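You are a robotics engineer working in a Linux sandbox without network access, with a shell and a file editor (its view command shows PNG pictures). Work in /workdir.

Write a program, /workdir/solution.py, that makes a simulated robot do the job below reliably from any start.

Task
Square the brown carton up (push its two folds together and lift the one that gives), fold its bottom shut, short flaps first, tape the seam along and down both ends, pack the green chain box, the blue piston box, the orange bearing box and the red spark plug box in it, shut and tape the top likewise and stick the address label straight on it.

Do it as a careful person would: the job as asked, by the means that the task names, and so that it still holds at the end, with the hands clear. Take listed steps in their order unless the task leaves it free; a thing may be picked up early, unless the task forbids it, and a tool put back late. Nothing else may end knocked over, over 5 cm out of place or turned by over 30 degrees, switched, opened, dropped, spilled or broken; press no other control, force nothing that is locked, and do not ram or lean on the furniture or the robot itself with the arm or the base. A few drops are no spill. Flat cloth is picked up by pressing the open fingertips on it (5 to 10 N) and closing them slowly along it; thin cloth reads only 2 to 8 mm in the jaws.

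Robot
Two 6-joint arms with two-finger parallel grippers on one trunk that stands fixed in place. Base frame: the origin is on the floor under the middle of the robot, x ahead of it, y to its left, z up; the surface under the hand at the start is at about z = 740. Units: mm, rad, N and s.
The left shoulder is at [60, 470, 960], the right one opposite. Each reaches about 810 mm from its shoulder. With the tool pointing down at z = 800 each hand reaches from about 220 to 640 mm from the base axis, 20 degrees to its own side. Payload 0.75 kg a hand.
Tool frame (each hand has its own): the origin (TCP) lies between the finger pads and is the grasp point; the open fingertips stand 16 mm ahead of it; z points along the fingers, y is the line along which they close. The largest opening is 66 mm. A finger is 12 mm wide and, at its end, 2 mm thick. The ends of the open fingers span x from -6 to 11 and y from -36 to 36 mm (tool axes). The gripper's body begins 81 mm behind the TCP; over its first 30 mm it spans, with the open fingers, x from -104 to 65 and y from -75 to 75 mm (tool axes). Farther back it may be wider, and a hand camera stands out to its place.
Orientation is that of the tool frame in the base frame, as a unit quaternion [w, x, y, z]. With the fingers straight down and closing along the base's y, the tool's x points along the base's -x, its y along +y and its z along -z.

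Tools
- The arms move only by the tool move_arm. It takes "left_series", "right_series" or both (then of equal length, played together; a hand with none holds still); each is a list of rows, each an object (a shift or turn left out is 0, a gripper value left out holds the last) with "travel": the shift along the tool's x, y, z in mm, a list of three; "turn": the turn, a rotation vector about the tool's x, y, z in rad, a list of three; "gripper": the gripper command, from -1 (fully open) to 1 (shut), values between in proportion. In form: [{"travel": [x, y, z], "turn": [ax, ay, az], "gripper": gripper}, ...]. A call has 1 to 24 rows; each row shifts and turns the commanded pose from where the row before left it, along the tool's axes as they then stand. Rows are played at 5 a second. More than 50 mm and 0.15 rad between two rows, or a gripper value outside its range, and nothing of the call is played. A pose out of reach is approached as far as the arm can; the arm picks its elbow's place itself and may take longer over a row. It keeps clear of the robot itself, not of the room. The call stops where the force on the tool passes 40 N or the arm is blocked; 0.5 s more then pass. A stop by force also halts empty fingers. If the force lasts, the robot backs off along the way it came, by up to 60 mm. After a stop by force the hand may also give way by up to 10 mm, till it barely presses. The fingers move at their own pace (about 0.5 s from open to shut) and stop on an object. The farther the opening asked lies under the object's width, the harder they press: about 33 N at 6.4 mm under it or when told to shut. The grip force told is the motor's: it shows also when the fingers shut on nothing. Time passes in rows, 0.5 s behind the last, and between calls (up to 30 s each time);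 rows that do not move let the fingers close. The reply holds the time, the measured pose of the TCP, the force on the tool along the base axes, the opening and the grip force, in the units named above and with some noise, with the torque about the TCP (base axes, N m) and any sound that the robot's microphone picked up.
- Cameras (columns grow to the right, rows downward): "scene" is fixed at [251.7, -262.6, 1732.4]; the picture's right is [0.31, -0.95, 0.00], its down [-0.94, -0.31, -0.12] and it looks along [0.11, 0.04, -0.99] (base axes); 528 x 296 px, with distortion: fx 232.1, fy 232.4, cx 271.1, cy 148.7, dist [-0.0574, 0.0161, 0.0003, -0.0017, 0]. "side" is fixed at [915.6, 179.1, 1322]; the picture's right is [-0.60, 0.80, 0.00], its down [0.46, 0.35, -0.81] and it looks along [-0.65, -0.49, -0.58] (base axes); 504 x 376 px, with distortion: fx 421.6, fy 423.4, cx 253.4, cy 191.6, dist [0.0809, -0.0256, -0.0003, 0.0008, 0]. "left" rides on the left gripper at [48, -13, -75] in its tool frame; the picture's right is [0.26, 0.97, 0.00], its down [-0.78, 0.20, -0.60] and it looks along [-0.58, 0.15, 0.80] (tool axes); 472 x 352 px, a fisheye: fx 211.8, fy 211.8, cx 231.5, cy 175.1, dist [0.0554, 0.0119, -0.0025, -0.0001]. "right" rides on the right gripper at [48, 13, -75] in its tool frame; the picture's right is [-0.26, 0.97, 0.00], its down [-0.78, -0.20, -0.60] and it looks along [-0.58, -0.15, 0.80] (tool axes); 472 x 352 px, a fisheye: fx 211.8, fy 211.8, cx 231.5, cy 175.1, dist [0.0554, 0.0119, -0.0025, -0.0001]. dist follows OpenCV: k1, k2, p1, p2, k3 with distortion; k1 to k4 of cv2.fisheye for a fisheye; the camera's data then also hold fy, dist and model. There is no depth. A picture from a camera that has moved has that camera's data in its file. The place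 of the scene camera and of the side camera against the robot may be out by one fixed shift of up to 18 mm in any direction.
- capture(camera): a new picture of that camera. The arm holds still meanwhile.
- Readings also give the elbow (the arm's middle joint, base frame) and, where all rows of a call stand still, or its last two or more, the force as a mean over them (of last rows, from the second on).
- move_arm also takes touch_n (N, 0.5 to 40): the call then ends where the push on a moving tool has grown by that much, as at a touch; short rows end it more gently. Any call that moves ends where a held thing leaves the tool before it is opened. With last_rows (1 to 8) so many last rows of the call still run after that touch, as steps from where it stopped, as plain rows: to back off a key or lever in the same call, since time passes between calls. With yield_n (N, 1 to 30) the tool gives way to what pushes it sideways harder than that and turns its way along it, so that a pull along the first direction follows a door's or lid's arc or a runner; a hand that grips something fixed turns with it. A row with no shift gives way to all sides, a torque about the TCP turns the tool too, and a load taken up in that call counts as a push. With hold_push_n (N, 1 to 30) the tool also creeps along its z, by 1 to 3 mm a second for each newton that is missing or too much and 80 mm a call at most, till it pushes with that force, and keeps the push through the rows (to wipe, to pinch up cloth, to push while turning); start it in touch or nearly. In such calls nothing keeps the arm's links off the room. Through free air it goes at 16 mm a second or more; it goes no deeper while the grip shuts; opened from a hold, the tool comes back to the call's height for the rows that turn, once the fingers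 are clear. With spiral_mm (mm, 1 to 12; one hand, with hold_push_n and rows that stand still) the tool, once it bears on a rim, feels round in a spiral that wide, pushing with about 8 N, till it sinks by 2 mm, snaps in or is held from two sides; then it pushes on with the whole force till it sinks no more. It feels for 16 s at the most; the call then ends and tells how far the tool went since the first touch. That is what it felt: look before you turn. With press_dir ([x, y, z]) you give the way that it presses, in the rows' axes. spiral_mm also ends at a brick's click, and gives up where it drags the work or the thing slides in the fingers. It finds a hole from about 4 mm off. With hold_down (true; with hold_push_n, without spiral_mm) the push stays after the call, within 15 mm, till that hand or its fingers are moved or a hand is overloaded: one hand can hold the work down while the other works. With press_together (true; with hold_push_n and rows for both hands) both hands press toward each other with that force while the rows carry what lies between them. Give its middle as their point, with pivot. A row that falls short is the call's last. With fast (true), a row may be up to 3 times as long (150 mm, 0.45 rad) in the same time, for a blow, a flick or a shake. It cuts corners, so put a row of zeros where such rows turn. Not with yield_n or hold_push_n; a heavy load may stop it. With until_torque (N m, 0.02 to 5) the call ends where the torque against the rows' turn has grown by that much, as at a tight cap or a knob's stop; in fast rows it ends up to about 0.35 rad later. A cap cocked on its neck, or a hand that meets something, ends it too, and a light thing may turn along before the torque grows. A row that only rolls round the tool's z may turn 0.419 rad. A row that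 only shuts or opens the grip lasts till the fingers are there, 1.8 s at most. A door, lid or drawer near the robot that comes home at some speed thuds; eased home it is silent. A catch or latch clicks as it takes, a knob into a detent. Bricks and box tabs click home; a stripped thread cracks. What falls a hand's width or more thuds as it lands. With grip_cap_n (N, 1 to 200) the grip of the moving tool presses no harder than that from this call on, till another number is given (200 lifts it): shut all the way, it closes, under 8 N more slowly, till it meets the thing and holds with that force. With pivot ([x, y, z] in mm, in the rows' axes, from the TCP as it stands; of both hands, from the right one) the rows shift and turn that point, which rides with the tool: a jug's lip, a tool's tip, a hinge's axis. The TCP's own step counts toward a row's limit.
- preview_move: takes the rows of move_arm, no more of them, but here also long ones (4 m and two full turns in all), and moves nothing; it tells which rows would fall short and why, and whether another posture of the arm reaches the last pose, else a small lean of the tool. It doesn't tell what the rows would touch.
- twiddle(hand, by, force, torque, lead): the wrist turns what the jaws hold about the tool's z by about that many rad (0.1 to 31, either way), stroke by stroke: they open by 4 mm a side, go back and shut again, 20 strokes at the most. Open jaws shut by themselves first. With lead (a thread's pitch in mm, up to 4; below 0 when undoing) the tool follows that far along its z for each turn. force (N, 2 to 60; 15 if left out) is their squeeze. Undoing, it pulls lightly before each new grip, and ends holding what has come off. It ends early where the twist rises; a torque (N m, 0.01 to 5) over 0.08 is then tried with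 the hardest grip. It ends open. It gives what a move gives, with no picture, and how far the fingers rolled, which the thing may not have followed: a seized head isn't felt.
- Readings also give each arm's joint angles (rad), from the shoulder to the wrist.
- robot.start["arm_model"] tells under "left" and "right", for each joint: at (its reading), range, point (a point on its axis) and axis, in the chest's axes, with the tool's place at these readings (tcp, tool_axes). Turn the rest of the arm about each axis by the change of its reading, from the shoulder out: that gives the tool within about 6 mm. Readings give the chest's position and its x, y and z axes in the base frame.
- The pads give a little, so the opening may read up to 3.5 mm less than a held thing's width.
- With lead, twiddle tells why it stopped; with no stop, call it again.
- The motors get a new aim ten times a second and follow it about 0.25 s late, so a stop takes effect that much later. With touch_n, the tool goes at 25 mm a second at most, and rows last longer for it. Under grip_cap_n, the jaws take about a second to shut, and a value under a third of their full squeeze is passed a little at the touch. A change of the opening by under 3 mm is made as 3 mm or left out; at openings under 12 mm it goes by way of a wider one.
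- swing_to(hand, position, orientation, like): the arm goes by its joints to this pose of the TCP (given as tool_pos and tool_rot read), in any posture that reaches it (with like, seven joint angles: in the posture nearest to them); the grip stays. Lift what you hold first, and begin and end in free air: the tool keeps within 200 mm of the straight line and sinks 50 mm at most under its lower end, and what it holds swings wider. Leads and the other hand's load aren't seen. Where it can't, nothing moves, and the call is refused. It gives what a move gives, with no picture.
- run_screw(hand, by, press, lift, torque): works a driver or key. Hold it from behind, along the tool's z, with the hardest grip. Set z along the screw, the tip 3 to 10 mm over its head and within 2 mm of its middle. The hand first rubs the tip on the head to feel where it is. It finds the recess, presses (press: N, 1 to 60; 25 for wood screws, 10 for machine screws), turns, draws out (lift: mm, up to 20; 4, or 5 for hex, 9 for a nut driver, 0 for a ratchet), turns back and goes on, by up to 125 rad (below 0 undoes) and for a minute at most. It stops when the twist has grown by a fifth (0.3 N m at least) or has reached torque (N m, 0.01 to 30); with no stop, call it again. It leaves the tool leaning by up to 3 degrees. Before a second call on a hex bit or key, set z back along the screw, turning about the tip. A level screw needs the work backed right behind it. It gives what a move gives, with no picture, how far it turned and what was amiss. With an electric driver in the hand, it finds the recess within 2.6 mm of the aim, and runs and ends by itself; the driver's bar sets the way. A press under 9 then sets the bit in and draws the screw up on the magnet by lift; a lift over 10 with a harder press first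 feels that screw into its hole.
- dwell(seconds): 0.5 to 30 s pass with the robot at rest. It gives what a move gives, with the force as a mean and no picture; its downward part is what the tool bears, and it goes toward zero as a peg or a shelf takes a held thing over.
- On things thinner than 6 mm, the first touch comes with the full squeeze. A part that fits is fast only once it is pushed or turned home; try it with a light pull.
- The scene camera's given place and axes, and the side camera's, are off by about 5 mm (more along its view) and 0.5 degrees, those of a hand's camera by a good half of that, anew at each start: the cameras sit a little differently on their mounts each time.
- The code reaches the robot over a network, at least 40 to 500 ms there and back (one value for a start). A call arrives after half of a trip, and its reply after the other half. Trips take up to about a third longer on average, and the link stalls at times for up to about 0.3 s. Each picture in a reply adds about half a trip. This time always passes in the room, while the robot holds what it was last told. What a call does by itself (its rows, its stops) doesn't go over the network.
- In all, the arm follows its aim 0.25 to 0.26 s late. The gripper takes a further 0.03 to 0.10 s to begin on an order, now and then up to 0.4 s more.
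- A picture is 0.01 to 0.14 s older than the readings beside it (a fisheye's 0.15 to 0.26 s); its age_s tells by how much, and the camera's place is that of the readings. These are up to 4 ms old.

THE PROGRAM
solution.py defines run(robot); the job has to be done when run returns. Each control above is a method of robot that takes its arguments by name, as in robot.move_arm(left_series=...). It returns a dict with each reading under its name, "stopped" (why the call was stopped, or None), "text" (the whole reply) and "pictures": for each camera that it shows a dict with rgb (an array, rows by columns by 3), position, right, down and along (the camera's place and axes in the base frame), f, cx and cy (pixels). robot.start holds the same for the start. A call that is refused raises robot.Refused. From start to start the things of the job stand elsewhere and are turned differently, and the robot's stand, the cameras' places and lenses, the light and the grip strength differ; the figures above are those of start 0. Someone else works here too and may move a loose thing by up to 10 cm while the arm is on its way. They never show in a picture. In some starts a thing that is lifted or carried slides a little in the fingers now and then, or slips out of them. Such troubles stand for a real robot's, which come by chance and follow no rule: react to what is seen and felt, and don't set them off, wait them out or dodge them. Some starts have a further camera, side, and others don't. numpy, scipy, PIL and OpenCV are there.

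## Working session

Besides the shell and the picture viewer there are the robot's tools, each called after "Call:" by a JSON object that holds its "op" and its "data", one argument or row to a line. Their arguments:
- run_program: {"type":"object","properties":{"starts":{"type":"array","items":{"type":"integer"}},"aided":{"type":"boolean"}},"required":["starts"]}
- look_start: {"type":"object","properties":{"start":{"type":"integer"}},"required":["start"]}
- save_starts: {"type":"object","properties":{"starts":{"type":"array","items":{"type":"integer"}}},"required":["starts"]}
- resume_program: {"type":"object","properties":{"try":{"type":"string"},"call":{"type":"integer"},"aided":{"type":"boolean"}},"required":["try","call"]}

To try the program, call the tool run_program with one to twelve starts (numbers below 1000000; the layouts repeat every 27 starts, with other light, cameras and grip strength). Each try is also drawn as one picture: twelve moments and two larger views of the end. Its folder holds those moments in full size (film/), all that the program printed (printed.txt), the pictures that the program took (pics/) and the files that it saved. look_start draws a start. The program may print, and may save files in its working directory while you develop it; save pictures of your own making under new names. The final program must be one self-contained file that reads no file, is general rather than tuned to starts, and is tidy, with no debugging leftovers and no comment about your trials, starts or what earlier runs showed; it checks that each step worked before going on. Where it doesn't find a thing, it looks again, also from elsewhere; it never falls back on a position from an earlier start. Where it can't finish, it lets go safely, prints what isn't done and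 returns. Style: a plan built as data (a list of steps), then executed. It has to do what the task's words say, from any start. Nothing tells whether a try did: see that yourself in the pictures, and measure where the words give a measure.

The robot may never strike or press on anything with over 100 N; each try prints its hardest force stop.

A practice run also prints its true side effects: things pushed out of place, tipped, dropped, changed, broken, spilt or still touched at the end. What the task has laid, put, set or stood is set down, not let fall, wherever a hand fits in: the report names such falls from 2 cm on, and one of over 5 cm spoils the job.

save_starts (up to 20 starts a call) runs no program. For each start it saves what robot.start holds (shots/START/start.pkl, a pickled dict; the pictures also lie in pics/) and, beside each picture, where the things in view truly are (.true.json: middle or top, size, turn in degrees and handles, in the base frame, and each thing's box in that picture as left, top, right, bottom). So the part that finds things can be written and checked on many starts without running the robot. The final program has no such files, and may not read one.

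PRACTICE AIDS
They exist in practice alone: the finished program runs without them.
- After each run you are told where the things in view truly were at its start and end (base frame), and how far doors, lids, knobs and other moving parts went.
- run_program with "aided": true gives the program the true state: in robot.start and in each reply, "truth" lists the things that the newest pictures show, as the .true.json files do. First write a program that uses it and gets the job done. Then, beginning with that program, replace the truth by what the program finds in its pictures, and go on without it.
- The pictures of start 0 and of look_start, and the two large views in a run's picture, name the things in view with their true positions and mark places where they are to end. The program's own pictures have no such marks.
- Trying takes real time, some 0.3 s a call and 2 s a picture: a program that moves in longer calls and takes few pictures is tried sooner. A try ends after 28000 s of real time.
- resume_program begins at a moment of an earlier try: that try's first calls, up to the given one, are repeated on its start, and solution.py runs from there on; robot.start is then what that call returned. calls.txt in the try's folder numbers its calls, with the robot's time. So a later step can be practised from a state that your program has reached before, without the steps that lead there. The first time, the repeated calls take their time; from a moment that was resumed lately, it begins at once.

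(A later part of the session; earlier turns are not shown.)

```bash
cd /workdir; cat dev/src/6_room.py dev/src/8_plan.py dev/harness.py
```

```text
# ---------------------------------------------------------------- getting about in the room

STAND = solid(pose(), (-400, -700, 0), (170, 700, 835))
FIXTURES = [solid(pose(), (-100, -900, 0), (1100, 900, TABLE)), STAND]
REACH = norm(UPPER_ARM) + FOREARM


def overlook(x, y, z, toward, tilt):
    """A tool pose whose camera looks in a level direction, the fingers tilted that way from the vertical."""
    return pose((x, y, z), axes(leaning(heading(toward), -tilt), x=-heading(toward)))


def back(T, distance):
    return shift(T, -distance * T[:3, 2])


def ease(arm, way, solids, opening=None, load=None):
    """The least room that an arm has to spare along a way, in mm. The fingers may touch things."""
    least, last = 99.0, None
    for aim in as_aims(way):
        q = arm.solve(aim.pose)
        if q is None or (last is not None and np.abs(q - last).max() > 1.7):
            return -99.0
        reserve = REACH - norm(back(aim.pose, HAND)[:3, 3] - arm.shoulder)
        strain = np.abs(arm.yielding(q, 0, aim.push)[2, 0]) if aim.push.any() else 0
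        balls = arm.balls(q, opening, load)
        room = min(gaps(balls[TIPS:], solids).min(), gaps(balls, [STAND]).min() - 10)
        least, last = min(least, reserve, 150 * arm.slack(q), room, 1000 * (0.145 - strain)), q
        if least < -20:
            break
    return least


def best(options, rate, enough=12, what="move"):
    """The first option that is rated high enough, else the best one, if that will do at all."""
    rated = []
    for option in options:
        rated.append((rate(option), option))
        if rated[-1][0] >= enough:
            return option
    rating, option = max(rated, key=lambda pair: pair[0], default=(-99, None))
    if rating < 0:
        raise Trouble("there is no room or reach to " + what)
    return option


def spaced(arm, corners):
    """Joint angles along a chain of straight legs, one for each row, slowing down at the end."""
    path = corners[:1]
    for a, b in zip(corners, corners[1:]):
        far, turn = apart(arm.forward(a), arm.forward(b))
        rows = int(max(np.abs(b - a).max() / 0.13, far / 38, turn / 0.125)) + 1
        path += [a + (b - a) * k for k in np.arange(1, rows + 1) / rows]
    return path[:-1] + [path[-2] + (path[-1] - path[-2]) * k for k in (0.6, 0.9, 1)]


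def routes(arm, q, solids):
    """Ways to the joint angles q that keep off the solids, with the arm's balls along them; short ones first."""
    def detours(start):
        T = arm.forward(start)
        home = unit((arm.shoulder - T[:3, 3]) * [1, 1, 0])
        offsets = [60 * Z, -60 * T[:3, 2], 130 * Z + 30 * home, 165 * Z, 60 * Z + 120 * home, 220 * Z + 110 * home]
        vias = [arm.solve(shift(T, offset)) for offset in offsets]
        return [[]] + [[via] for via in vias if via is not None and np.abs(via - start).max() < 1.5]

    def length(corners):
        return sum(np.abs(b - a) @ [3, 3, 2, 1, 1, 0.5] + 0.2 for a, b in zip(corners, corners[1:]))

    rest = arm.solve(overlook(330, -330 * arm.side, 1090, 0, 0))
    plans = [[arm.aim, *out, *middle, *into, q]
             for out, middle, into in product(detours(arm.aim), ([], [rest]), detours(q))]
    margin = np.minimum(np.minimum(gaps(arm.balls(arm.aim), solids), gaps(arm.balls(q), solids)), 28) - 3
    for corners in sorted(plans, key=length):
        path = spaced(arm, corners)
        balls = np.array([arm.balls(step) for step in path])
        if (gaps(balls, solids) >= margin).all():
            yield path, balls


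def timed(found, waits):
    """The arms' routes brought to one length, each after its wait."""
    length = max(waits[arm] + len(path) for arm, (path, _) in found.items())
    rows = {arm: (np.arange(length) - waits[arm]).clip(0, len(path) - 1) for arm, (path, _) in found.items()}
    return {arm: ([path[i] for i in rows[arm]], balls[rows[arm]]) for arm, (path, balls) in found.items()}


def passage(rig, goals, solids):
    """Paths for the arms to their goals that keep off the solids and off each other; None if there are none."""
    ends = [[arm.balls(q) for q in (arm.aim, goals.get(arm, arm.aim))] for arm in rig.arms]
    margin = min(clearance(ends[0][0], ends[1][0]), max(clearance(ends[0][1], ends[1][1]), 8), 28) - 3
    makers = [routes(arm, goals[arm], solids) if arm in goals else iter([([arm.aim], arm.balls(arm.aim)[None])])
              for arm in rig.arms]
    known, tried = [[], []], set()
    for count in (1, 2, 5, 14):
        for found, maker in zip(known, makers):
            found += islice(maker, count - len(found))
        for i, j in sorted(set(product(*(range(len(found)) for found in known))) - tried, key=sum):
            tried.add((i, j))
            found = {rig.left: known[0][i], rig.right: known[1][j]}
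            for first in [None, *(rig.arms if len(goals) > 1 else ())]:
                waits = {arm: len(found[first][0]) if first and arm is not first else 0 for arm in rig.arms}
                both = timed(found, waits)
                if all(clearance(a, b) >= margin for a, b in zip(both[rig.left][1], both[rig.right][1])):
                    return {arm: [(q, NONE) for q in both[arm][0][1:]] for arm in goals}
    return None


def viewpoints(arm, point, distance, toward=None):
    """Tool poses from which the hand's camera sees a point well, the handiest first."""
    home = bearing(arm.shoulder - point) if toward is None else toward
    options = []
    for tilt, swing, roll in product((15, 28, 40, 52), (0, -35, 35), range(0, 360, 45)):
        R = axes(leaning(heading(home + swing), tilt), x=heading(home + roll))
        T = pose(point - R @ [-20, 0, distance], R)
        q = arm.solve(T)
        if q is not None:
            options.append((abs(tilt - 28) / 10 + abs(swing) / 35 + np.abs(q - arm.aim)[3:].sum(), T))
    return [T for _, T in sorted(options, key=lambda option: option[0])]


SURVEY = [((380, 300, 1000, 0, -20), (380, -420, 1010, 0, -20)),
          ((400, 130, 980, 50, -15), (420, -300, 980, -60, -15)),
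          ((320, 20, 980, -55, 0), (330, -450, 960, 20, 15)),
          ((300, 150, 990, -20, -15), (300, -230, 990, 20, -15)),
          ((350, 330, 970, -70, 10), (320, -60, 970, 55, 0)),
          ((460, 200, 990, -130, -5), (460, -220, 990, 130, -5))]


class Bench:
    """The robot, and what it knows of the things on the table."""

    def __init__(self, robot):
        self.rig = Rig(robot)
        self.left, self.right = self.arms = self.rig.arms
        self.move, self.slide, self.grip = self.rig.move, self.rig.slide, self.rig.grip
        self.gun, self.label, self.flat, self.leaflet = tape_gun(), address_label(), flat_carton(), poster()
        self.boxes = {name: small_box(name, *size) for name, size in BOXES.items()}
        self.loose = [self.gun, self.label, self.flat, *self.boxes.values()]
        self.carton = self.edge = self.spots = self.station = None
        self.held = {}

    def things(self, *but):
        """The solids of the things that lie on the table."""
        things = [t for t in (*self.loose, self.leaflet) if t.pose is not None and t not in (*but, *self.held.values())]
        return [part for thing in things for part in thing.solids()]

    def solids(self, *but):
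        carton = self.carton.solids() if self.carton and self.carton not in but else []
        return FIXTURES + self.things(*but) + carton

    def travel(self, poses, opening=None):
        """Brings the tools to these poses through free air."""
        goals = {arm: arm.solve(as_aims(T)[0].pose) for arm, T in poses.items()}
        if any(q is None for q in goals.values()):
            raise Trouble("a pose is out of reach")
        grips = {} if opening is None else dict.fromkeys(poses, opening)
        for arm in grips:
            arm.opening = opening
        for arm, other in (self.arms, self.arms[::-1]):
            if other not in goals and other not in self.busy and clearance(
                    arm.balls(goals[arm]), other.balls(other.aim)) < 60:
                goals[other] = other.solve(self.resting(other))
        paths = passage(self.rig, goals, self.solids())
        if paths is None:
            raise Trouble("there is no free way for the arm")
        self.rig.play(paths, grips)
        for arm in paths:
            if not arm.load.weight:
                arm.learn()

    @property
    def busy(self):
        """The arms that hold something, or press on something."""
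        return [arm for arm in self.arms if arm in self.held or arm.push.any()]

    def resting(self, arm):
        return overlook(320, -330 * arm.side, 1040, 0, 0)

    def rest(self, *arms):
        self.travel({arm: self.resting(arm) for arm in arms}, OPEN)

    def observe(self, point, arms, distance=170, toward=None):
        """Pictures of a point, one from each of these hands."""
        poses, solids = {}, self.solids()
        for arm in arms:
            other = self.rig.other(arm)
            busy = other in poses or other in self.busy
            beside = other.balls(other.solve(poses[other]) if other in poses else other.aim)

            def rate(T):
                room = min(ease(arm, T, solids, OPEN), gaps(arm.balls(arm.solve(T), OPEN), solids).min() - 15)
                return min(room, clearance(arm.balls(arm.solve(T), OPEN), beside) - 25) if busy else room
            options = (T for far in (0, 70, 150) for T in viewpoints(arm, point, distance + far, toward))
            poses[arm] = best(options, rate, what="look")
        self.travel(poses, OPEN)
        return [self.rig.look(arm) for arm in arms]

    def sweep(self, rise=0):
        """Pictures of the whole table."""
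        views = []
        for pair in SURVEY:
            self.travel({arm: shift(overlook(*entry), rise * Z) for arm, entry in zip(self.arms, pair)}, OPEN)
            views += [self.rig.look(arm) for arm in self.arms]
        return views

    def taken(self, thing):
        """The solids of the other things, where this one cannot be."""
        return self.solids(thing, self.flat)[len(FIXTURES):]

    def search(self, thing):
        """Finds a thing that is not where it was: from two sides near there, then all over the table."""
        arm = min(self.arms, key=lambda a: norm(a.shoulder - thing.place))
        home = bearing(arm.shoulder - thing.place)
        views = [view for turn in (-50, 50) for view in self.observe(thing.place, [arm], 230, home + turn)]
        if not thing.find(views, 170, self.taken(thing)):
            if not thing.find(self.sweep(40), taken=self.taken(thing)):
                raise Trouble("the %s is not to be seen" % thing.name)

    def confirm(self, thing, views):
        """Finds a thing anew in fresh pictures; tells whether it still lies where it was thought to."""
        old = thing.pose
        if not thing.find(views, 15, self.taken(thing)):
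            self.search(thing)
            return False
        return norm(thing.place - old[:3, 3]) < 12

    def locate(self, cartons, reach=20, turn=6, arms=None):
        """Looks at the carton, and takes the one among these that fits the pictures best."""
        self.carton = cartons[len(cartons) // 2]
        middle = np.mean([hinge[:3, 3] for hinge in self.carton.hinges()], 0)
        views = self.observe(middle, arms or self.arms[::-1], 190)
        self.carton, contrast = likeliest(views, cartons, reach, turn)
        return views


# ---------------------------------------------------------------- the plan

Step = namedtuple("Step", "what action arguments", defaults=[()])


def closing(side):
    return [Step("fold the %s short flaps" % side, fold_short_flaps),
            Step("fold the %s long flaps" % side, fold_long_flaps),
            Step("take the tape gun for the " + side, take_gun),
            Step("tape the %s seam" % side, tape_seam),
            Step("put the tape gun back after the " + side, return_gun)]


PLAN = [Step("find the things", survey),
        Step("clear a place to work", clear_station),
        Step("bring the flat carton within reach", position_carton),
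        Step("square the carton up", square_up),
        Step("stand it on its top flaps", stand_up),
        Step("bend it past square", overfold_walls),
        Step("carry it to the work place", carry_to_station),
        Step("spread the bottom long flaps", spread_long_flaps),
        *closing("bottom"),
        Step("turn the carton upright", turn_over),
        Step("spread the top long flaps", spread_long_flaps),
        Step("push the carton aside", push_carton, [(-25, -150, 0)]),
        Step("pack the orange bearing box", pack, ["orange bearing box", [0], 43, 13, 8]),
        Step("pack the blue piston box", pack, ["blue piston box", [180], -14, -6, 8]),
        Step("pack the green chain box", pack, ["green chain box", [90, 270], -3, 0, 50]),
        Step("pack the red spark plug box", pack, ["red spark plug box", [90, 270], -2, 0, 72]),
        Step("push the carton back", push_carton, [(0, 0, 0)]),
        *closing("top"),
        Step("stick the address label on", stick_label),
        Step("take the hands clear", clear_hands)]


def execute(bench, plan):
    for step in plan:
        step.action(bench, *step.arguments)


def run(robot):
    execute(Bench(robot), PLAN)


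# ================= development harness =================
import pickle, time, traceback, os, glob, copy
np.set_printoptions(suppress=True,linewidth=200)
class Spy:
    def __init__(s, robot):
        s.robot=robot; s.start=robot.start; s.Refused=robot.Refused; s.n=0; s.pics=[]; s.truth={}; s.fresh={}; s.clock=robot.start.get('clock',0)
        s.f=open('log.txt','w'); s.t0=time.time(); s.rig=None; s.rec=[]; s.see(robot.start); s.last=robot.start; s.step=''
    def see(s,r):
        t=r.get('truth')
        if t:
            t=t['things'] if isinstance(t,dict) else t
            s.fresh={x['name']:x for x in t}; s.truth.update(s.fresh)
    def log(s,*a): print(*[np.round(x,1) if isinstance(x,(np.ndarray,float)) else x for x in a],file=s.f,flush=True)
    def capture(s,camera):
        r=s.robot.capture(camera=camera); s.n+=1; s.see(r)
        s.pics.append(dict(cam=camera,name='#%d'%s.n,pic=r['pictures'][camera],q={a.name:a.reading.copy() for a in s.rig.arms},w={a.name:a.width for a in s.rig.arms},truth=dict(s.fresh),n=s.n,step=s.step))
        return r
    def __getattr__(s,k):
        def call(**kw):
            r=getattr(s.robot,k)(**kw); s.n+=1; s.clock=r.get('clock',s.clock); s.last=r; return r
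        return call
    def report(s,arms):
        r=s.last; extra=[l for l in r['text'].split('\n') if not any(k in l for k in ['_tool_','_wrist_force','_ft_torque','_grip_width','_finger_force','_joint angles','_elbow','chest ','clock','joints allow','_mean force','stops so far'])]
        o=['%s %s e%s%s w%.1f'%(a.name[0].upper(),apply(a.at,16*Z).round().astype(int),a.miss.round().astype(int),' p%s'%a.push.round().astype(int) if a.push.any() else '',a.width) for a in arms]
        s.rec+=[(a.name,a.order.copy(),a.reading.copy(),a.sense.copy(),a.push.copy(),a.aim-a.zero,s.n) for a in arms]
        s.log('#%d %.0fs'%(s.n,s.clock),*o,*[e[:160] for e in extra])
    def state(s,cam=None):
        if cam: s.capture(cam)
        t=s.truth; ab=lambda k:''.join(w[0] for w in k.split()[2:] if w!='flap').upper()
        o=['%s:%d'%(ab(k),v['now']) for k,v in sorted(s.fresh.items()) if 'now' in v]
        for k in ('brown carton','brown carton inside','red tape gun'):
            if k in s.fresh and (k!='red tape gun' or 'gun' in s.step or 'tape' in s.step): o.append('| %s %s y%s t%s'%(k.split()[-1],[int(x) for x in t[k].get('centre',t[k].get('top'))],t[k].get('yaw'),t[k].get('tilt')))
        for k in list(BOXES)+['address label']:
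            if k in s.fresh and k in s.step: o.append('| %s %s y%s t%s'%(k.split()[0],[int(x) for x in t[k]['centre']],t[k].get('yaw'),t[k].get('tilt')))
        s.log('   T#%d pic%d'%(s.n,len(s.pics)-1),*o)
    def dump(s,**kw): pickle.dump(dict(pics=s.pics,rec=s.rec,**kw),open('dump.pkl','wb'))
_send=Rig.send
def _spied(self,tracks,grips):
    try: _send(self,tracks,grips)
    finally: self.robot.report(list(tracks))
Rig.send=_spied
TRUE={'tape gun':('red tape gun',0),'flat carton':('brown carton',0),'address label':('address label',90)}
SPY=[]
_find=Thing.find
def _found(self,views,reach=None,taken=()):
    ok=_find(self,views,reach,taken); s=SPY[0]; k,dy=TRUE.get(self.name,(self.name,0)); t=s.truth.get(k)
    e='' if not(ok and t) else 'err %s %.1f'%((self.place[:2]-t['centre'][:2]).round(1),wrap(self.turn-t['yaw']-dy,self.period or 360))
    if reach or not ok: s.log('   find',self.name,ok,'%.2f'%self.score,'' if not ok else '%s %.0f'%(self.place[:2].round(),self.turn),e)
    return ok
Thing.find=_found
_likeliest=likeliest
def likeliest(views,cartons,reach,turn):
    t0=time.process_time(); c,k=_likeliest(views,cartons,reach,turn); s=SPY[0]
    mid=np.mean([h[:3,3] for h in c.hinges()],0); t=s.truth.get('brown carton inside'); w=s.truth.get('brown carton')
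    walls=np.array([apply(h,(0,0,-50.5-4*(i%2==0)*0)) for i,h in enumerate(c.hinges())])
    e=''
    if w:
        d=walls-w['centre']; i=norm(d[::2]).argmin()*2; e='err %s %.1f'%(d[i].round(),wrap(bearing(c.along)-w['yaw'],180))
    s.log('   locate %s y%.0f shear %.0f short %.0f long %.0f k%.2f %.1fs'%(c.pose[:3,3].round(),bearing(c.along),c.shear,c.short,c.long,k,time.process_time()-t0),e); s.state()
    s.located.append((len(s.pics),len(views),[dict(vars(x)) for x in cartons],reach,turn))
    return c,k
def _enc(b,v):
    if isinstance(v,Arm): return ('@arm',v.name)
    if isinstance(v,Thing): return ('@thing',v.name)
    if isinstance(v,Carton): return ('@carton',dict(vars(v)))
    if isinstance(v,Load): return ('@load',tuple(v))
    if isinstance(v,dict): return ('@dict',[(_enc(b,k),_enc(b,x)) for k,x in v.items()])
    if isinstance(v,list): return [_enc(b,x) for x in v]
    return v
def _things(b): return {t.name:t for t in (b.gun,b.label,b.flat,b.leaflet,*b.boxes.values())}
def _dec(b,v):
    if isinstance(v,list): return [_dec(b,x) for x in v]
    if isinstance(v,tuple) and v and isinstance(v[0],str):
        if v[0]=='@arm': return getattr(b,v[1])
        if v[0]=='@thing': return _things(b)[v[1]]
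        if v[0]=='@carton': return Carton(**v[1])
        if v[0]=='@load': return Load(*v[1])
        if v[0]=='@dict': return {_dec(b,k):_dec(b,x) for k,x in v[1]}
    return v
def snapshot(b):
    return dict(arms={a.name:{k:_enc(b,v) for k,v in vars(a).items()} for a in b.arms},things={k:t.pose for k,t in _things(b).items()},
        bench={k:_enc(b,v) for k,v in vars(b).items() if k not in ('rig','arms','left','right','move','slide','grip','gun','label','flat','leaflet','boxes') and not callable(v)})
def restore(b,d):
    for a in b.arms: vars(a).update({k:_dec(b,v) for k,v in d['arms'][a.name].items()})
    for k,t in _things(b).items(): t.pose=d['things'][k]
    vars(b).update({k:_dec(b,v) for k,v in d['bench'].items()})
def key_of(r): return np.r_[r['clock'],r['left_joint angles'],r['right_joint angles']]
class Stop(Exception): pass
STOP=None; AGAIN=False
def run(robot):
    spy=Spy(robot); SPY[:]=[spy]; spy.located=[]; first=0; snap=None; snaps=[]
    if robot.start['clock']>1:
        key=key_of(robot.start); c=[]
        for f in glob.glob('/workdir/runs/*/keys.pkl'):
            c+=[(np.abs((k-key)*np.r_[0.02,np.ones(14)]).max(),f,i) for i,k in enumerate(pickle.load(open(f,'rb')))]
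        d,f,i=min(c); all_=pickle.load(open(f.replace('keys','snaps'),'rb')); snap=all_['snaps'][i]; spy.start=all_['start']
        spy.n=snap['n']; first=[s.what for s in PLAN].index(snap['done'])+1; spy.truth={**snap['truth'],**spy.truth}; spy.log('resumed',f,snap['done'],'%.4f'%d)
    start={k:v for k,v in spy.start.items()}
    bench=Bench(spy); spy.rig=bench.rig
    if snap: restore(bench,snap['state'])
    def keep():
        pickle.dump(dict(start=start,snaps=snaps),open('snaps.pkl','wb')); pickle.dump([s['key'] for s in snaps],open('keys.pkl','wb'))
    def wrapped(step):
        def action(bench,*a):
            spy.step=step.what; spy.log('==',step.what,'(%.0f min)'%((time.time()-spy.t0)/60))
            try: step.action(bench,*a)
            except Exception as e:
                spy.log('!! TROUBLE',repr(e),[x.name+':'+x.line[:50] for x in traceback.extract_tb(e.__traceback__)][1:-1][:4]); spy.state('scene')
                if 'side' in start['pictures']: spy.capture('side')
                spy.bad=snapshot(bench)
                if not AGAIN or not isinstance(e,Trouble): raise Stop()
                raise
            spy.state('scene'); spy.dwell(seconds=0.5); snaps.append(dict(done=step.what,n=spy.n,key=key_of(spy.last),state=snapshot(bench),truth=dict(spy.truth))); keep()
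            spy.log('   -> resume at',spy.n)
            if STOP and STOP in step.what: raise Stop()
        return step._replace(action=action)
    spy.bad=None
    try: execute(bench,[wrapped(s) for s in PLAN[first:]])
    except Stop: pass
    except Exception: spy.log(traceback.format_exc()[-600:])
    spy.dump(start=start,located=spy.located,state=spy.bad or snapshot(bench))
```

```bash
cd /workdir; sed -n 1,330p dev/src/7_steps.py
```

```text
# ---------------------------------------------------------------- steps: finding things and handling boxes

def require(condition, complaint):
    if not condition:
        raise Trouble(complaint)


def level(T):
    """The pose on the table that lies under this one."""
    return on_table(*T[:2, 3], bearing(T[:3, 0]))


def survey(bench):
    """Calibrates both arms on pictures of the table, and finds everything on it."""
    views = bench.sweep()
    for arm in bench.arms:
        learn_camera(arm, views)
    calibration = Calibration(bench.arms, views)
    calibration.refine((12, 6, 3, 1.5))
    for thing in bench.loose:
        thing.find(views, taken=bench.taken(thing))
    calibration.refine((3, 2, 1.5, 1), [thing.solids()[0] for thing in bench.loose[1:] if thing.pose is not None])
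    for arm in bench.arms:
        arm.aim = arm.reading + arm.zero
    bench.edge = table_edge(views)
    bench.spots = table_spots(views, bench.edge)
    if not bench.leaflet.find(views):
        bench.leaflet.pose = on_table(bench.edge + 390, -140, 0)
    lost = [t for t in bench.loose if t.pose is None or not t.find(views, 15, bench.taken(t))]
    if lost:
        views = bench.sweep(50)
        for thing in lost:
            require(thing.find(views, taken=bench.taken(thing)), "the %s is not to be seen" % thing.name)
    x = max(385, bench.edge + 100)
    bench.station = on_table(x, -110 + 0.3 * (x - 385), 150)


def approach(bench, arm, thing, hold, distance):
    """Brings the open hand before a thing and makes sure of its place. hold() is the tool's pose in its frame."""
    for _ in range(4):
        grasp = hold()
        bench.travel({arm: back(thing.pose @ grasp, distance)}, OPEN)
        if bench.confirm(thing, [bench.rig.look(arm)]):
            return grasp
    raise Trouble("the %s does not stay in its place" % thing.name)


def holds(box, tilt, offset=0):
    """The ways to take a box from above, in its frame; its middle lies by the offset along the tool's x."""
    height = box.parts[0][1][2]
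    for turn, sense in product(range(0, 360, box.period), (1, -1) if tilt else (1,)):
        toward = heading(turn)
        yield tip((max(5, height - 26) + tilt / 10) * Z - offset * toward, leaning(toward, tilt), x=sense * toward)


def width_of(box):
    return 2 * box.parts[0][1][1]


def jaws_for(box):
    return min(OPEN, width_of(box) + 22)


def room_to_take(bench, arm, box, T, distance=105):
    """How much room an arm has to take a box, or to leave it, with its tool at T."""
    room = ease(arm, [back(T, distance), T, shift(T, 45 * Z)], bench.solids(box), jaws_for(box), Load())
    if room < 0:
        return room
    fingers = gaps(arm.balls(arm.solve(T), jaws_for(box))[:TIPS], bench.solids(box)[1:]).min()
    return min(room, 3 * fingers + 6)


def pick(bench, arm, box, hold):
    """Takes a box off the table, and returns the tool's pose in its frame."""
    grasp = approach(bench, arm, box, hold, 105)
    T = box.pose @ grasp
    bench.move({arm: back(T, 45)}, {arm: jaws_for(box)}, step=20, settle=0)
    bench.move({arm: T}, step=9)
    bench.grip({arm: 0})
    require(abs(arm.width - width_of(box)) < 5, "the hand did not get the " + box.name)
    bench.held[arm], arm.load = box, Load(filling(box.solids(inverse(grasp)), 14))
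    rise = arm.miss[2]
    bench.slide({arm: 45 * Z - 15 * T[:3, 2]})
    require(abs(arm.width - width_of(box)) < 5, "the %s slipped out of the hand" % box.name)
    return shift(grasp, np.clip(rise, -3, 6) * Z)


def release(bench, arm, opening):
    bench.grip({arm: opening})
    arm.load = Load()
    bench.held.pop(arm, None)


def relay(bench, box, near, suits):
    """Moves a box, with whichever hand can, to the spot nearest to a point where it suits."""
    def plan(takes):
        takes = [(arm, hold) for arm, hold in takes if box in bench.held.values()
                 or room_to_take(bench, arm, box, box.pose @ hold) > 4]
        spots = bench.spots[gaps(np.pad(bench.spots + 15 * Z, ((0, 0), (0, 1))), bench.solids(box)[1:])
                            > box.parts[0][1][0] + 18]
        for spot in spots[np.argsort(norm(spots - near))]:
            for (arm, hold), swing in product(takes, (0, -30, 30, -70, 70)):
                lean = bearing(-hold[:3, 2] if hold[2, 2] > -0.99 else hold[:3, 0])
                place = on_table(*spot[:2], bearing(arm.shoulder - spot) + swing - lean)
                if room_to_take(bench, arm, box, place @ hold, 70) > 10 and suits(place):
                    return arm, hold, place
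        raise Trouble("there is no place for the " + box.name)

    options = [(arm, hold) for tilt in (0, 20, 32, 42) for arm in bench.arms for hold in holds(box, tilt)]
    arm = plan(options)[0]
    hold = pick(bench, arm, box, lambda: plan([option for option in options if option[0] is arm])[1])
    place = plan([(arm, hold)])[2]
    bench.travel({arm: shift(place @ hold, 45 * Z)})
    bench.move({arm: place @ hold}, step=9)
    require(abs(arm.width - width_of(box)) < 5, "the %s slipped out of the hand" % box.name)
    box.pose = level(arm.at @ inverse(hold))
    release(bench, arm, jaws_for(box))
    bench.move({arm: back(arm.goal, 70)}, step=18, settle=0)


def first_stand(bench):
    """Where the carton is stood up: the frame at the left end of its front wall."""
    return on_table(bench.station[0, 3] - 60, bench.station[1, 3] + 65, -90)


def clear_station(bench):
    """Moves boxes aside that lie where the carton is to be squared up or to stand."""
    zones = [solid(bench.station, (-LONG / 2, -SHORT / 2, -50), (LONG / 2, SHORT / 2, 99)),
             solid(first_stand(bench), (0, 0, -50), (310, SHORT, 99))]

    def room(box, T):
        return gaps(filling(box.solids(T), 8), zones).min()
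    boxes = list(bench.boxes.values())
    course = (drag_course(bench, [box for box in boxes if room(box, box.pose) < 15], 1200)
              or drag_course(bench, boxes))
    require(course, "there is no place to square the carton up")
    in_way = [box for box in boxes if room(box, box.pose) < 15 or workable(
        bench, course[-1], [other for other in boxes if other is not box]) < 8]
    zones += [bench.flat.solids(T)[0] for T in course] + [solid(course[-1], (-225, -45, -50), (-100, 45, 99))]
    for box in sorted(in_way, key=lambda box: -box.place[1]):
        relay(bench, box, box.place + 40 * Y, lambda T: room(box, T) > 25)


# ---------------------------------------------------------------- steps: squaring the carton up

def at_fold(flat, side, x, z, tilt, force=0, down=0):
    """Open fingertips against a fold of the flat carton; side is 1 for the fold that gives and -1 for the other."""
    outward = side * flat[:3, 0]
    T = tip(apply(flat, (x, 0, z)), leaning(outward, tilt), x=outward)
    return Aim(shift(T, 4 * T[:3, 0]), -force * outward - down * Z)


def squeezing(flat, sinks=(0, 0)):
    """The legs of both hands' ways that push the folds together and lift the one that gives."""
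    def leg(z, tilt, x, height, force):
        return (at_fold(flat, -1, -100, z + sinks[0], tilt, force, force / 8),
                at_fold(flat, 1, x, height + sinks[1], 20, force))

    def arc(angle, tilt, force):
        return leg(2 + tilt / 12, tilt, 100 + 140 * cos(angle), 140 * sin(angle) - 4, force)
    return [[leg(3, 20, 240, 8, 0)], [leg(3, 20, 240, 8, 20)], [leg(3, 20, 240, 21, 20), leg(3, 20, 237, 40, 20)],
            [arc(22, 20, 18), arc(30, 20, 15), arc(40, 20, 12)],
            [arc(50, 32, 7), arc(60, 45, 5), arc(75, 45, 5), arc(90, 45, 5)],
            [leg(6, 45, 150, 135, 0), leg(6, 45, 190, 135, 0)]]


def hooking(flat, shear=39):
    """The right hand's way under the upper bottom flap of the lying carton, and on up with it."""
    def hand(y, z, slope):
        T = pose((140 * cos(shear) + 5, y, z), axes(Y * cos(slope) - Z * sin(slope), x=X))
        return flat @ T
    top = 140 * sin(shear) + 2
    hook = [hand(-126, top + 50, 50), hand(-126, top + 13, 50), hand(-96, top + 14, 50)]
    return hook, [hand(-76, top + 42, 50), hand(-55, top + 72, 50)], [hand(-30, 262, 50), hand(-10, 272, 90)]


def workable(bench, flat, but=()):
    """The least room that the hands have for squaring the carton and standing it up, if it lies so."""
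    middle, near = apply(flat, (70, 0, 0))[0], apply(flat, [(-110, 0, 0), (250, 0, 0)])[:, 0].min()
    if min(middle - 60, near - 42) < bench.edge:
        return -99
    solids, legs = bench.solids(bench.flat, *but), sum(squeezing(flat), [])
    rates = [lambda: ease(bench.left, [legs[0][0], legs[1][0], legs[-1][0]], solids, OPEN),
             lambda: ease(bench.right, [legs[i][1] for i in (0, 1, 3, 10)], solids, OPEN),
             lambda: ease(bench.right, sum(hooking(flat), []), solids, OPEN) + 4,
             lambda: gaps(filling(bench.flat.solids(flat), 20), solids[1:]).min() + 4,
             lambda: min(gaps(arm.balls(arm.solve(aim.pose), OPEN)[:TIPS], solids[1:]).min() - 6
                         for arm, aim in zip(bench.arms, legs[0]))]
    least = 99
    for rate in rates:
        least = min(least, rate())
        if least < 0:
            break
    return least


def drag_course(bench, but=(), patience=4000):
    """The poses through which the flat carton is best dragged to where it can be worked on, if any."""
    start, outline = bench.flat.pose, filling(bench.flat.solids(pose()), 20)
    outline = outline[(np.abs(outline[:, :2] - (70, 0)) > (160, 110)).any(1)]
    middle, solids = apply(start, (70, 0, 0)), bench.solids(bench.flat, *but)[1:]
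    queue, done = [(0, (0, 0, 0), 0, [])], set()
    while queue and len(done) < patience:
        cost, node, _, course = heapq.heappop(queue)
        if node in done:
            continue
        done.add(node)
        T = shift(about(middle, rz(8 * node[2])) @ start, (20 * node[0], 20 * node[1], 0))
        if workable(bench, T, but) > 10:
            return course + [T]
        cost += 8 * max(0, 8 - gaps(moved(T, outline), solids).min())
        for step in set(product((-1, 0, 1), repeat=3)):
            following = tuple(np.add(node, step))
            if following not in done:
                entry = cost + 20 * norm(np.array(step)), following, len(done), course + [T]
                heapq.heappush(queue, entry)
    return []


def find_flat(bench):
    views = bench.observe(apply(bench.flat.pose, (70, 0, 0)), bench.arms[::-1], 200)
    if not bench.flat.find(views, 130):
        bench.search(bench.flat)


def position_carton(bench):
    """Drags the flat carton under two fingertips until both hands can get at its folds."""
    arm, flat = bench.right, bench.flat
    for _ in range(5):
        find_flat(bench)
        if workable(bench, flat.pose) > 3:
            return
        course, solids = drag_course(bench), bench.solids(flat)
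        require(course, "there is no place to square the carton up")
        presses = [tip((100, 0, 8), leaning(toward, tilt), x=sense * toward)
                   for tilt in (0, 15, 30) for toward in (X, -Y, -X, Y) for sense in (1, -1)]
        press = best(presses, lambda P: ease(arm, [T @ P for T in course], solids, OPEN), what="drag the carton")
        bench.travel({arm: shift(course[0] @ press, 35 * Z)}, OPEN)
        bench.move({arm: [course[0] @ press, Aim(course[0] @ press, -8 * Z)]})
        bench.move({arm: [Aim(T @ press, -8 * Z) for T in course]}, step=9, turn=0.06)
        flat.pose = level(arm.at @ inverse(press))
        bench.slide({arm: 50 * Z})
    raise Trouble("the carton did not come to lie within reach")


def square_up(bench):
    """Pushes the two folds together and lifts the one that gives."""
    flat = bench.flat.pose

    def beside(z, down=0):
        return {arm: at_fold(flat, side, 70 + side * 182, z, 20, down=down) for arm, side in zip(bench.arms, (-1, 1))}
    bench.travel(beside(40), OPEN)
    bench.move(beside(0, 4), step=8)
    sinks = [np.clip(arm.miss[2] - 4.5, -7, 7) for arm in bench.arms]
    for number, leg in enumerate(squeezing(flat, sinks)):
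        bench.move(dict(zip(bench.arms, map(list, zip(*leg)))), step=5 if number < 3 else 9)
        if number == 1:
            require((bench.left.miss - bench.right.miss) @ flat[:3, 0] < 22, "the fingertips slid over a fold")
    bench.slide({bench.left: 60 * Z - 40 * flat[:3, 0], bench.right: 50 * Z + 30 * flat[:3, 0]}, step=20, settle=0)
    bench.loose.remove(bench.flat)
    bench.locate([lying(flat, shear) for shear in (30, 35, 39, 43, 48)])


def stand_up(bench):
    """Lifts the lying carton by a bottom flap and stands it on its top flaps."""
    arm, carton = bench.right, bench.carton
    flat = carton.pose @ inverse(lying(pose(), carton.shear).pose)
    hook, rise, lift = hooking(flat, carton.shear)
    bench.travel({arm: shift(hook[0], 15 * Z), bench.left: bench.resting(bench.left)}, OPEN)
    bench.move({arm: hook + rise}, step=13)
    bench.grip({arm: 0})
    bench.move({arm: lift[0]}, step=16)
    require(1 < arm.width < 5, "the hand did not get the flap")
    across = SHORT * heading(carton.shear)
    T = first_stand(bench) @ pose((LONG / 2 + 4, 0, 222) + across, axes(-Z, x=X))
    bench.move({arm: [lift[1], shift(T, 50 * Z), shift(T, 15 * Z)]}, step=20)
    bench.move({arm: shift(T, -4 * Z)}, step=6)
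    require(1 < arm.width < 5, "the flap slipped out of the hand")
    bench.grip({arm: 40})
    bench.slide({arm: 70 * Z}, step=18, settle=0)
    standing = Carton(first_stand(bench) @ pose(LONG / 2 * X + across / 2))
    bench.locate(standing.varied(shear=(33, 38, 43, 48, 53)), 28)


def overfold_walls(bench):
    """Holds the long flaps, and bends the carton past square so that its creases stay square."""
    left, right = bench.arms
    carton = bench.carton
    corner = carton.pose @ pose(-LONG / 2 * X - SHORT / 2 * heading(carton.shear))

    def hands(shear, rise):
        points = [(45, 0, 0), (LONG - 45, 0, 0) + SHORT * heading(shear)]
        return {arm: corner @ pose(point + (224 + rise) * Z, axes(leaning(side * X, 35), x=-side * X))
                for arm, point, side in zip(bench.arms, np.array(points), (-1, 1))}

    def course(*stages):
        return {arm: [hands(*stage)[arm] for stage in stages] for arm in bench.arms}
    bench.travel(hands(carton.shear, 60), 44)
    bench.move(hands(carton.shear, 0))
    bench.grip({left: 0, right: 0})
    require(all(1 < arm.width < 6 for arm in bench.arms), "the hands did not get the flaps")
    bench.move(course((carton.shear, 32), *[(shear, 32) for shear in (60, 75, 90, 105, 120, 135, 151)]), step=18)
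    require(all(1 < arm.width < 6 for arm in bench.arms), "a flap slipped out of the hand")
    bench.move(course(*[(shear, 32) for shear in (140, 125, 110, 90)], (90, 0)), step=16)
    bench.grip({left: 30, right: 30})
    bench.slide({left: 55 * Z, right: 55 * Z}, step=18, settle=0)
    square = Carton(corner @ pose((LONG / 2, SHORT / 2, 0)))
    bench.locate(square.varied(shear=(66, 76, 84, 90, 96)))
    require(bench.carton.shear > 70, "the carton sprang back")


def carry_to_station(bench):
    arm, carton = bench.right, bench.carton
    target = replace(carton, pose=bench.station @ pose(R=rz(180)))

    def course(sense):
        grasp = pose(51 * Z, axes(-Z, x=sense * X))
        start, end = carton.hinges()[0] @ grasp, target.hinges()[0] @ grasp
        return [shift(start, 60 * Z), start] + [shift(between(start, end, k), 20 * Z) for k in (0, 0.5, 1)] + [end]
    way = best([course(-1), course(1)], lambda way: ease(arm, way, bench.solids(carton)))
    bench.travel({arm: way[0], bench.left: bench.resting(bench.left)}, 40)
    bench.move({arm: way[1]})
    bench.grip({arm: 0})
    require(1 < arm.width < 6, "the hand did not get the flap")
    bench.move({arm: way[2:]}, step=14)
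    bench.grip({arm: 30})
    bench.slide({arm: 65 * Z}, step=18, settle=0)
    bench.locate(replace(carton, pose=bench.station).varied(shear=(80, 85, 90)))
```

```bash
cd /workdir; sed -n 330,630p dev/src/7_steps.py
```

```text
# ---------------------------------------------------------------- steps: folding flaps

# A stroke is a list of legs. A leg's rows give: the flap's angle, the fingertips' distance from the hinge and
# from the flap's outer face, the tilts of the left and the right hand, and the force on the flap.
SPREADING = [[(0, 100, -40, 42, 20, 0)],
             [(0, 50, -36, 40, 20, 0), (-20, 52, -18, 38, 20, -3), (-40, 52, -8, 32, 20, -5),
              (-60, 52, -4, 30, 20, -7), (-78, 52, -2, 30, 20, -7)],
             [(-60, 52, -4, 30, 20, 0), (-40, 52, -8, 32, 20, 0), (-20, 55, -22, 38, 20, 0), (0, 100, -20, 42, 20, 0)]]
TUCKING = [[(0, 100, 30, 30, 5, 0)],
           [(0, 56, 30, 30, 20, 0), (0, 56, 10, 30, 28, 0), (25, 56, 8, 30, 28, 4), (50, 54, 6, 25, 22, 4),
            (75, 50, 4, 20, 12, 6), (100, 46, 2, 15, 4, 6), (120, 46, 2, 12, 0, 6), (140, 48, 2, 10, 0, 6),
            (158, 48, 2, 8, 0, 6)],
           [(140, 48, 6, 10, 0, 0), (120, 46, 6, 12, 0, 0), (100, 46, 6, 15, 0, 0), (75, 50, 8, 20, 0, 0),
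            (20, 110, 0, 25, -5, 0)]]
SHUTTING = [[(-45, 110, 5, 42, 30, 0)],
            [(-62, 85, 5, 40, 30, 0), (-62, 70, 0, 40, 30, 0), (-30, 56, 10, 40, 30, 3), (0, 56, 8, 40, 30, 3),
             (25, 56, 8, 40, 30, 6), (50, 56, 6, 40, 30, 6), (70, 56, 4, 40, 30, 9), (90, 54, 3, 40, 30, 9)],
            [(60, 50, 8, 40, 30, 0), (30, 56, 25, 40, 30, 0), (0, 100, 25, 40, 30, 0)]]


def stroke(bench, legs, long):
    """Folds two opposite flaps at once, one with each hand, so that their forces cancel."""
    hinges = bench.carton.hinges()[0 if long else 1::2]

    def aim(arm, hinge, angle, reach, gap, left_tilt, right_tilt, force):
        flap, tilt = hinge @ pose(R=rx(-angle)), left_tilt if arm is bench.left else right_tilt
        toward = rz(32 if long and arm is bench.left else 0) @ -hinge[:3, 1]
        z = leaning(toward, tilt)
        if arm is bench.right and not long:
            z = z - bench.carton.across * 0.55 * ramp(angle, 110, 40)
        return Aim(tip(apply(flap, (0, -gap, reach)), z, x=-toward), force * flap[:3, 1])

    def ways(leg):
        return {arm: [aim(arm, hinge, *row) for row in leg] for arm, hinge in zip(bench.arms, hinges)}
    bench.travel(ways(legs[0]), 0)
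    bench.move(ways(legs[1]), step=11)
    misses = [norm(arm.miss) for arm in bench.arms]
    bench.move(ways(legs[2]), step=16, settle=0)
    return max(misses)


def spread_long_flaps(bench):
    stroke(bench, SPREADING, long=True)
    bench.locate(bench.carton.varied(long=(-5, -25, -40, -48, -56)))
    require(bench.carton.long < -20, "the long flaps did not stay open")


def fold_short_flaps(bench):
    stroke(bench, TUCKING, long=False)
    bench.locate(replace(bench.carton, shear=88).varied(short=(20, 60, 80, 90, 100)))
    require(bench.carton.short > 70, "the short flaps did not stay down")


def fold_long_flaps(bench):
    stroke(bench, SHUTTING, long=True)
    bench.locate(replace(bench.carton, shear=90).varied(long=(10, 35, 45, 52, 60)))
    require(bench.carton.long > 30, "the long flaps did not fold over")


# ---------------------------------------------------------------- steps: taping

GUN_GRASP = pose((-52, -18, 29), axes(-Z, x=X))
GUN_HANGING = pose((-65.4, -20.3, 25.3), ry(-57) @ axes(-Z, x=X))  # the tool, once the handle rests on the palm
ROLLER = np.array([141.5, -50.5, 29])

# The roller's course: its place along the seam and over the rim, the gun's slope, and the push along and upward.
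FAR_END = [[(-150, 10, 10, 0, 0)], [(-135, -55, -12, 0, 0), (-116, -55, -12, 0, 0), (-116, -55, -12, 8, 0)],
           [(-114, -40, -12, 8, 0), (-114, 6, -12, 8, 0)], [(-112, 24, -12, 5, 0)], [(-95, 20, -10, 3, -6)],
           [(-40, 18, 0, 3, -6), (30, 18, 0, 3, -6)]]
SEAM = [(60, 18, 25, 0, -5), (72, 18, 50, 0, -5), (80, 18, 72, 0, -5)]
NEAR_END = [[(104, 18, 72, 0, -4), (120, 14, 74, 0, 0)], [(116, 8, 74, -4, 0)], [(114, 8, 74, -9, 0)],
            [(114, -24, 74, -9, 0)]]
CUTTING = [[(114, -28, 55, -4, 0), (116, -35, 35, -4, 0), (130, -40, 25, 0, 0)],
           [(170, -30, 25, 0, 0), (185, 70, 20, 0, 0)]]


def take_gun(bench):
    arm, gun = bench.right, bench.gun

    def room(grasp):
        return ease(arm, [back(gun.pose @ grasp, distance) for distance in (280, 130, 0)], FIXTURES, OPEN)
    grasps = [GUN_GRASP @ pose(R=rz(twist)) for twist in (0, -4, 4, -8, 8, -12, 12)]
    grasp = approach(bench, arm, gun, lambda: best(grasps, room, 7, "take the tape gun"), 130)
    T = gun.pose @ grasp
    bench.move({arm: [back(T, 50), T]}, step=14)
    gun.pose = T @ inverse(GUN_GRASP)
    bench.grip({arm: 0})
    require(17 < arm.width < 26, "the hand did not get the tape gun")
    held = inverse(GUN_HANGING)
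    bench.held[arm] = gun
    arm.load = Load(filling(gun.solids(held)), 3.5, apply(held, (20, -5, 29)), apply(held, ROLLER))
    bench.slide({arm: 280 * Z}, step=15, settle=3)
    require(17 < arm.width < 26, "the tape gun slipped out of the hand")


def rolling(carton, rows):
    """The right hand's aims for rows of the roller's course."""
    aims = []
    for x, z, slope, along, upward in rows:
        handle = Z * cos(slope) + carton.along * sin(slope)
        R = axes(carton.across, x=-handle)
        aims.append(Aim(pose(carton.point(x, -8, z) - R @ ROLLER, R) @ GUN_HANGING, along * carton.along + upward * Z))
    return aims


def tape_seam(bench):
    """Runs the tape up the far end, along the seam and down the near end, while the left hand holds the carton."""
    left, right = bench.arms
    carton = bench.carton

    def on_seam(x, z, force=0):
        return Aim(tip(carton.point(x, 0, z), leaning(carton.along, 42), x=-carton.along), -force * Z)

    def aside(y, z, force=0):
        toward = rz(25) @ -carton.across
        return Aim(tip(carton.point(-30, y, z), leaning(toward, 50), x=-toward), -force * Z)
    bench.travel({left: on_seam(70, 90)}, OPEN)
    bench.move({left: [on_seam(70, 50), on_seam(70, 25, 10)]}, step=10, settle=0)
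    bench.move({left: on_seam(70, 8, 18)}, {left: 50}, step=6)
    require(left.miss[2] < 12, "the long flaps did not go down")
    bench.carton = carton = replace(carton, long=90, short=90)
    bench.travel({right: rolling(carton, FAR_END[0])})
    bench.rig.sounds.clear()
    for leg in FAR_END[1:]:
        bench.move({right: rolling(carton, leg)}, step=8)
    require("rip" in bench.rig.sounds, "the tape did not take")
    bench.move({left: on_seam(85, 35)}, step=10, settle=0)
    bench.slide({left: 20 * carton.along - 120 * carton.across}, grips={left: 0}, step=25, settle=0)
    bench.travel({left: aside(-100, 56)}, 0)
    bench.move({left: [aside(-50, 30), aside(-50, 6), aside(-50, 6, 15)]})
    bench.move({right: rolling(carton, SEAM)}, step=8)
    for leg in NEAR_END:
        bench.move({right: rolling(carton, leg)}, step=8)
    bench.rig.sounds.clear()
    for leg in CUTTING:
        bench.move({right: rolling(carton, leg)}, step=12)
    bench.move({left: aside(-85, 60)}, step=15, settle=0)
    bench.rest(left)


def return_gun(bench):
    arm, gun = bench.right, bench.gun

    def lowering(k):
        return shift(gun.pose @ about((140, 0, 0), ry(35 * (1 - k))) @ between(GUN_HANGING, GUN_GRASP, k), 3 * k * Z)
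    bench.travel({arm: shift(lowering(0), 110 * Z)})
    bench.move({arm: lowering(0)}, step=15)
    arm.load = Load()
    bench.move({arm: [lowering(k) for k in (0.25, 0.5, 0.75, 1)]})
    release(bench, arm, OPEN)
    bench.slide({arm: 130 * Z}, step=22)
    home = gun.pose
    bench.confirm(gun, [bench.rig.look(arm)])
    far, turn = apart(home, gun.pose)
    require(far < 35 and turn < 0.35, "the tape gun does not lie where it was")


# ---------------------------------------------------------------- steps: turning over, packing and labelling

def turn_over(bench):
    """Clamps the carton between a fingertip and two, lifts it and rolls it upright about the clamp."""
    left, right = bench.arms
    start = shift(bench.carton.pose, 106 * Z)
    high, end = shift(bench.station, 185 * Z) @ pose(R=rz(20)), shift(bench.station, 68 * Z)

    def hands(frame, roll, force=0, gap=0):
        across, toward = frame[:3, 1], heading(90)
        pivot = tip(apply(frame, (0, -74 - gap, 0)), leaning(toward, 55), x=toward)
        Q, slope = ry(-roll), 30 * cos(roll)
        roller = frame @ tip((0, 74 + gap, 0), Q @ (-Y * cos(slope) - Z * sin(slope)), y=Q @ X)
        return Aim(pivot, force * across), Aim(roller, -force * across)

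    def go(*stages, **manner):
        bench.move(dict(zip(bench.arms, map(list, zip(*[hands(*stage) for stage in stages])))), **manner)

    def clamped():
        span = apply(right.at, 16 * Z) - apply(left.at, 16 * Z)
        return abs(norm(span) - 148) < 14
    first = hands(shift(start, 15 * Z), 0, gap=45)
    left.opening = 0
    bench.travel({left: first[0]}, 0)
    bench.travel({right: first[1]}, 60)
    go((start, 0, 0, 20), (start, 0), (start, 0, 10), step=10, settle=2)
    go((shift(start, 60 * Z), 0, 10), (high, 0, 10), step=10)
    require(clamped(), "the hands did not get the carton between them")
    go(*[(high, roll, 10) for roll in range(15, 181, 15)], step=10)
    require(clamped(), "the carton slipped out from between the hands")
    go((shift(end, 50 * Z), 180, 10), (end, 180, 10), step=10)
    go((end, 180, 0), (shift(end, 10 * Z), 180, 0, 40), step=12, settle=0)
    bench.locate(Carton(bench.station, rim=ON_BOTTOM).varied(shear=(86, 90, 94)), 25, 8)


def push_carton(bench, offset):
    """Pushes the open carton, from inside, to stand at an offset from the station."""
    arm = bench.right
    for _ in range(3):
        carton, target = bench.carton, shift(bench.station, offset)
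        if norm(carton.pose[:3, 3] - target[:3, 3]) < 14 and apart(carton.pose, target)[1] < 0.12:
            return
        side = np.sign((target[:3, 3] - carton.pose[:3, 3]) @ carton.across)

        def course(sense):
            def hand(T, y, z):
                return T @ tip((0, side * y, z), leaning(-side * Y, 6), x=sense * Y)
            return [hand(carton.pose, 57, 175), hand(carton.pose, 57, 78), hand(carton.pose, 66, 78),
                    hand(target, 66, 78), hand(target, 57, 78), hand(target, 57, 175)]
        way = best([course(side), course(-side)], lambda way: ease(arm, way, bench.solids(carton), OPEN))
        bench.travel({arm: way[0]}, OPEN)
        bench.move({arm: way[1:3]}, step=14, settle=0)
        bench.move({arm: way[3:5]}, step=9)
        bench.move({arm: way[5]}, step=20, settle=0)
        bench.locate([replace(carton, pose=target)], 25, 8)
    raise Trouble("the carton did not go where it was pushed")


def pack(bench, name, turns, x, offset, floor):
    """Sets a box into the carton, its middle at x, with the tool's x axis at one of these turns."""
    arm, box = bench.right, bench.boxes[name]

    def taking(T):
        options = list(holds(box, 0, offset))
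        rates = [room_to_take(bench, arm, box, T @ hold) for hold in options]
        near = [abs(wrap(bearing((T @ hold)[:3, 0]) - bearing(arm.shoulder - T[:3, 3]))) for hold in options]
        return max(zip(rates, options, near), key=lambda option: min(option[0], 12) - option[2] / 100)[:2]

    def hold():
        room, grasp = taking(box.pose)
        require(room > 0, "the %s has come to lie out of reach" % name)
        return grasp

    def handy(T):
        column = np.vstack([filling(box.solids(shift(T, rise * Z)), 14) for rise in (50, 90, 130)])
        return min(taking(T)[0], gaps(column, bench.carton.solids()).min() - 6)
    if handy(box.pose) < 8:
        relay(bench, box, bench.station[:3, 3] + 60 * Y, lambda T: handy(T) > 14)
    height = pick(bench, arm, box, hold)[2, 3]
    carton = bench.carton
    options = [carton.pose @ pose((x, 0, floor + height + 3) - offset * heading(turn), axes(-Z, x=heading(turn)))
               for turn in turns]
    T = min((T for T in options if arm.solve(T) is not None), key=lambda T: np.abs(arm.solve(T) - arm.aim).sum())
    above = pose((*T[:2, 3], TABLE + 185 + height), T[:3, :3])
    bench.travel({arm: above})
    bench.move({arm: T})
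    require(abs(arm.width - width_of(box)) < 5, "the %s slipped out of the hand" % name)
    require(arm.miss[2] < 10, "the %s did not go down into its place" % name)
    release(bench, arm, width_of(box) + 10)
    bench.loose.remove(box)
    bench.move({arm: shift(above, -15 * Z)}, step=16, settle=0)


def stick_label(bench):
    """Draws the label off its feeder with the left hand and lays it on the carton, where the right presses it on."""
    left, right = bench.arms
    label = bench.label
    bench.locate([bench.carton], 25, 8)
    carton = bench.carton

    def laying(grasp, x, z):
        turned = carton.pose[:3, :3] @ rz(180) @ ry(-10) @ grasp[:3, :3]
        return pose(carton.point(x, 0, z), turned)

    def dab(x, z, force=0):
        return Aim(tip(carton.point(x, 0, z), leaning(-carton.along, 15), x=carton.along), -force * Z)

    def room(grasp):
        T = label.pose @ grasp
        return min(ease(left, [back(T, 90), T], bench.solids(label), 24),
                   ease(left, [laying(grasp, 50, 80), laying(grasp, 50, 12)], bench.solids(carton), 0))
    grasps = [pose((-52, 0, 77), rz(swing) @ axes(X * cos(30) - Z * sin(30), y=sense * Z))
              for swing in (0, -15, 15, -30) for sense in (1, -1)]
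    grasp = approach(bench, left, label, lambda: best(grasps, room, what="take the label"), 90)
    T, inward = label.pose @ grasp, label.pose[:3, 0]
    bench.move({left: shift(T, 3 * Z - 50 * inward)}, {left: 24}, step=15)
    bench.move({left: T}, step=10)
    bench.grip({left: 0})
    bench.move({left: [shift(T, 15 * Z - 30 * inward), shift(T, 75 * Z - 90 * inward), shift(T, 150 * Z - 90 * inward)]},
               step=8)
    bench.travel({left: laying(grasp, 50, 86)})
    bench.move({left: laying(grasp, 50, 12)}, step=8)
    bench.travel({right: dab(-35, 56)}, 45)
    bench.move({right: [dab(-35, 6), dab(-35, 6, 8)]}, step=10, settle=3)
    bench.grip({left: 12})
    bench.move({left: laying(grasp, 90, 18)}, step=6, settle=0)
    bench.slide({left: 40 * carton.along + 80 * Z}, step=20, settle=0)
    bench.rest(left)
    for x in (-50, -15, 10, 30, 48):
        bench.move({right: [shift(right.goal, 14 * Z), dab(x, 20), dab(x, 6, 8)]}, step=10, settle=2)
    bench.slide({right: 60 * Z}, step=20, settle=0)


def clear_hands(bench):
    bench.rest(*bench.arms)
```

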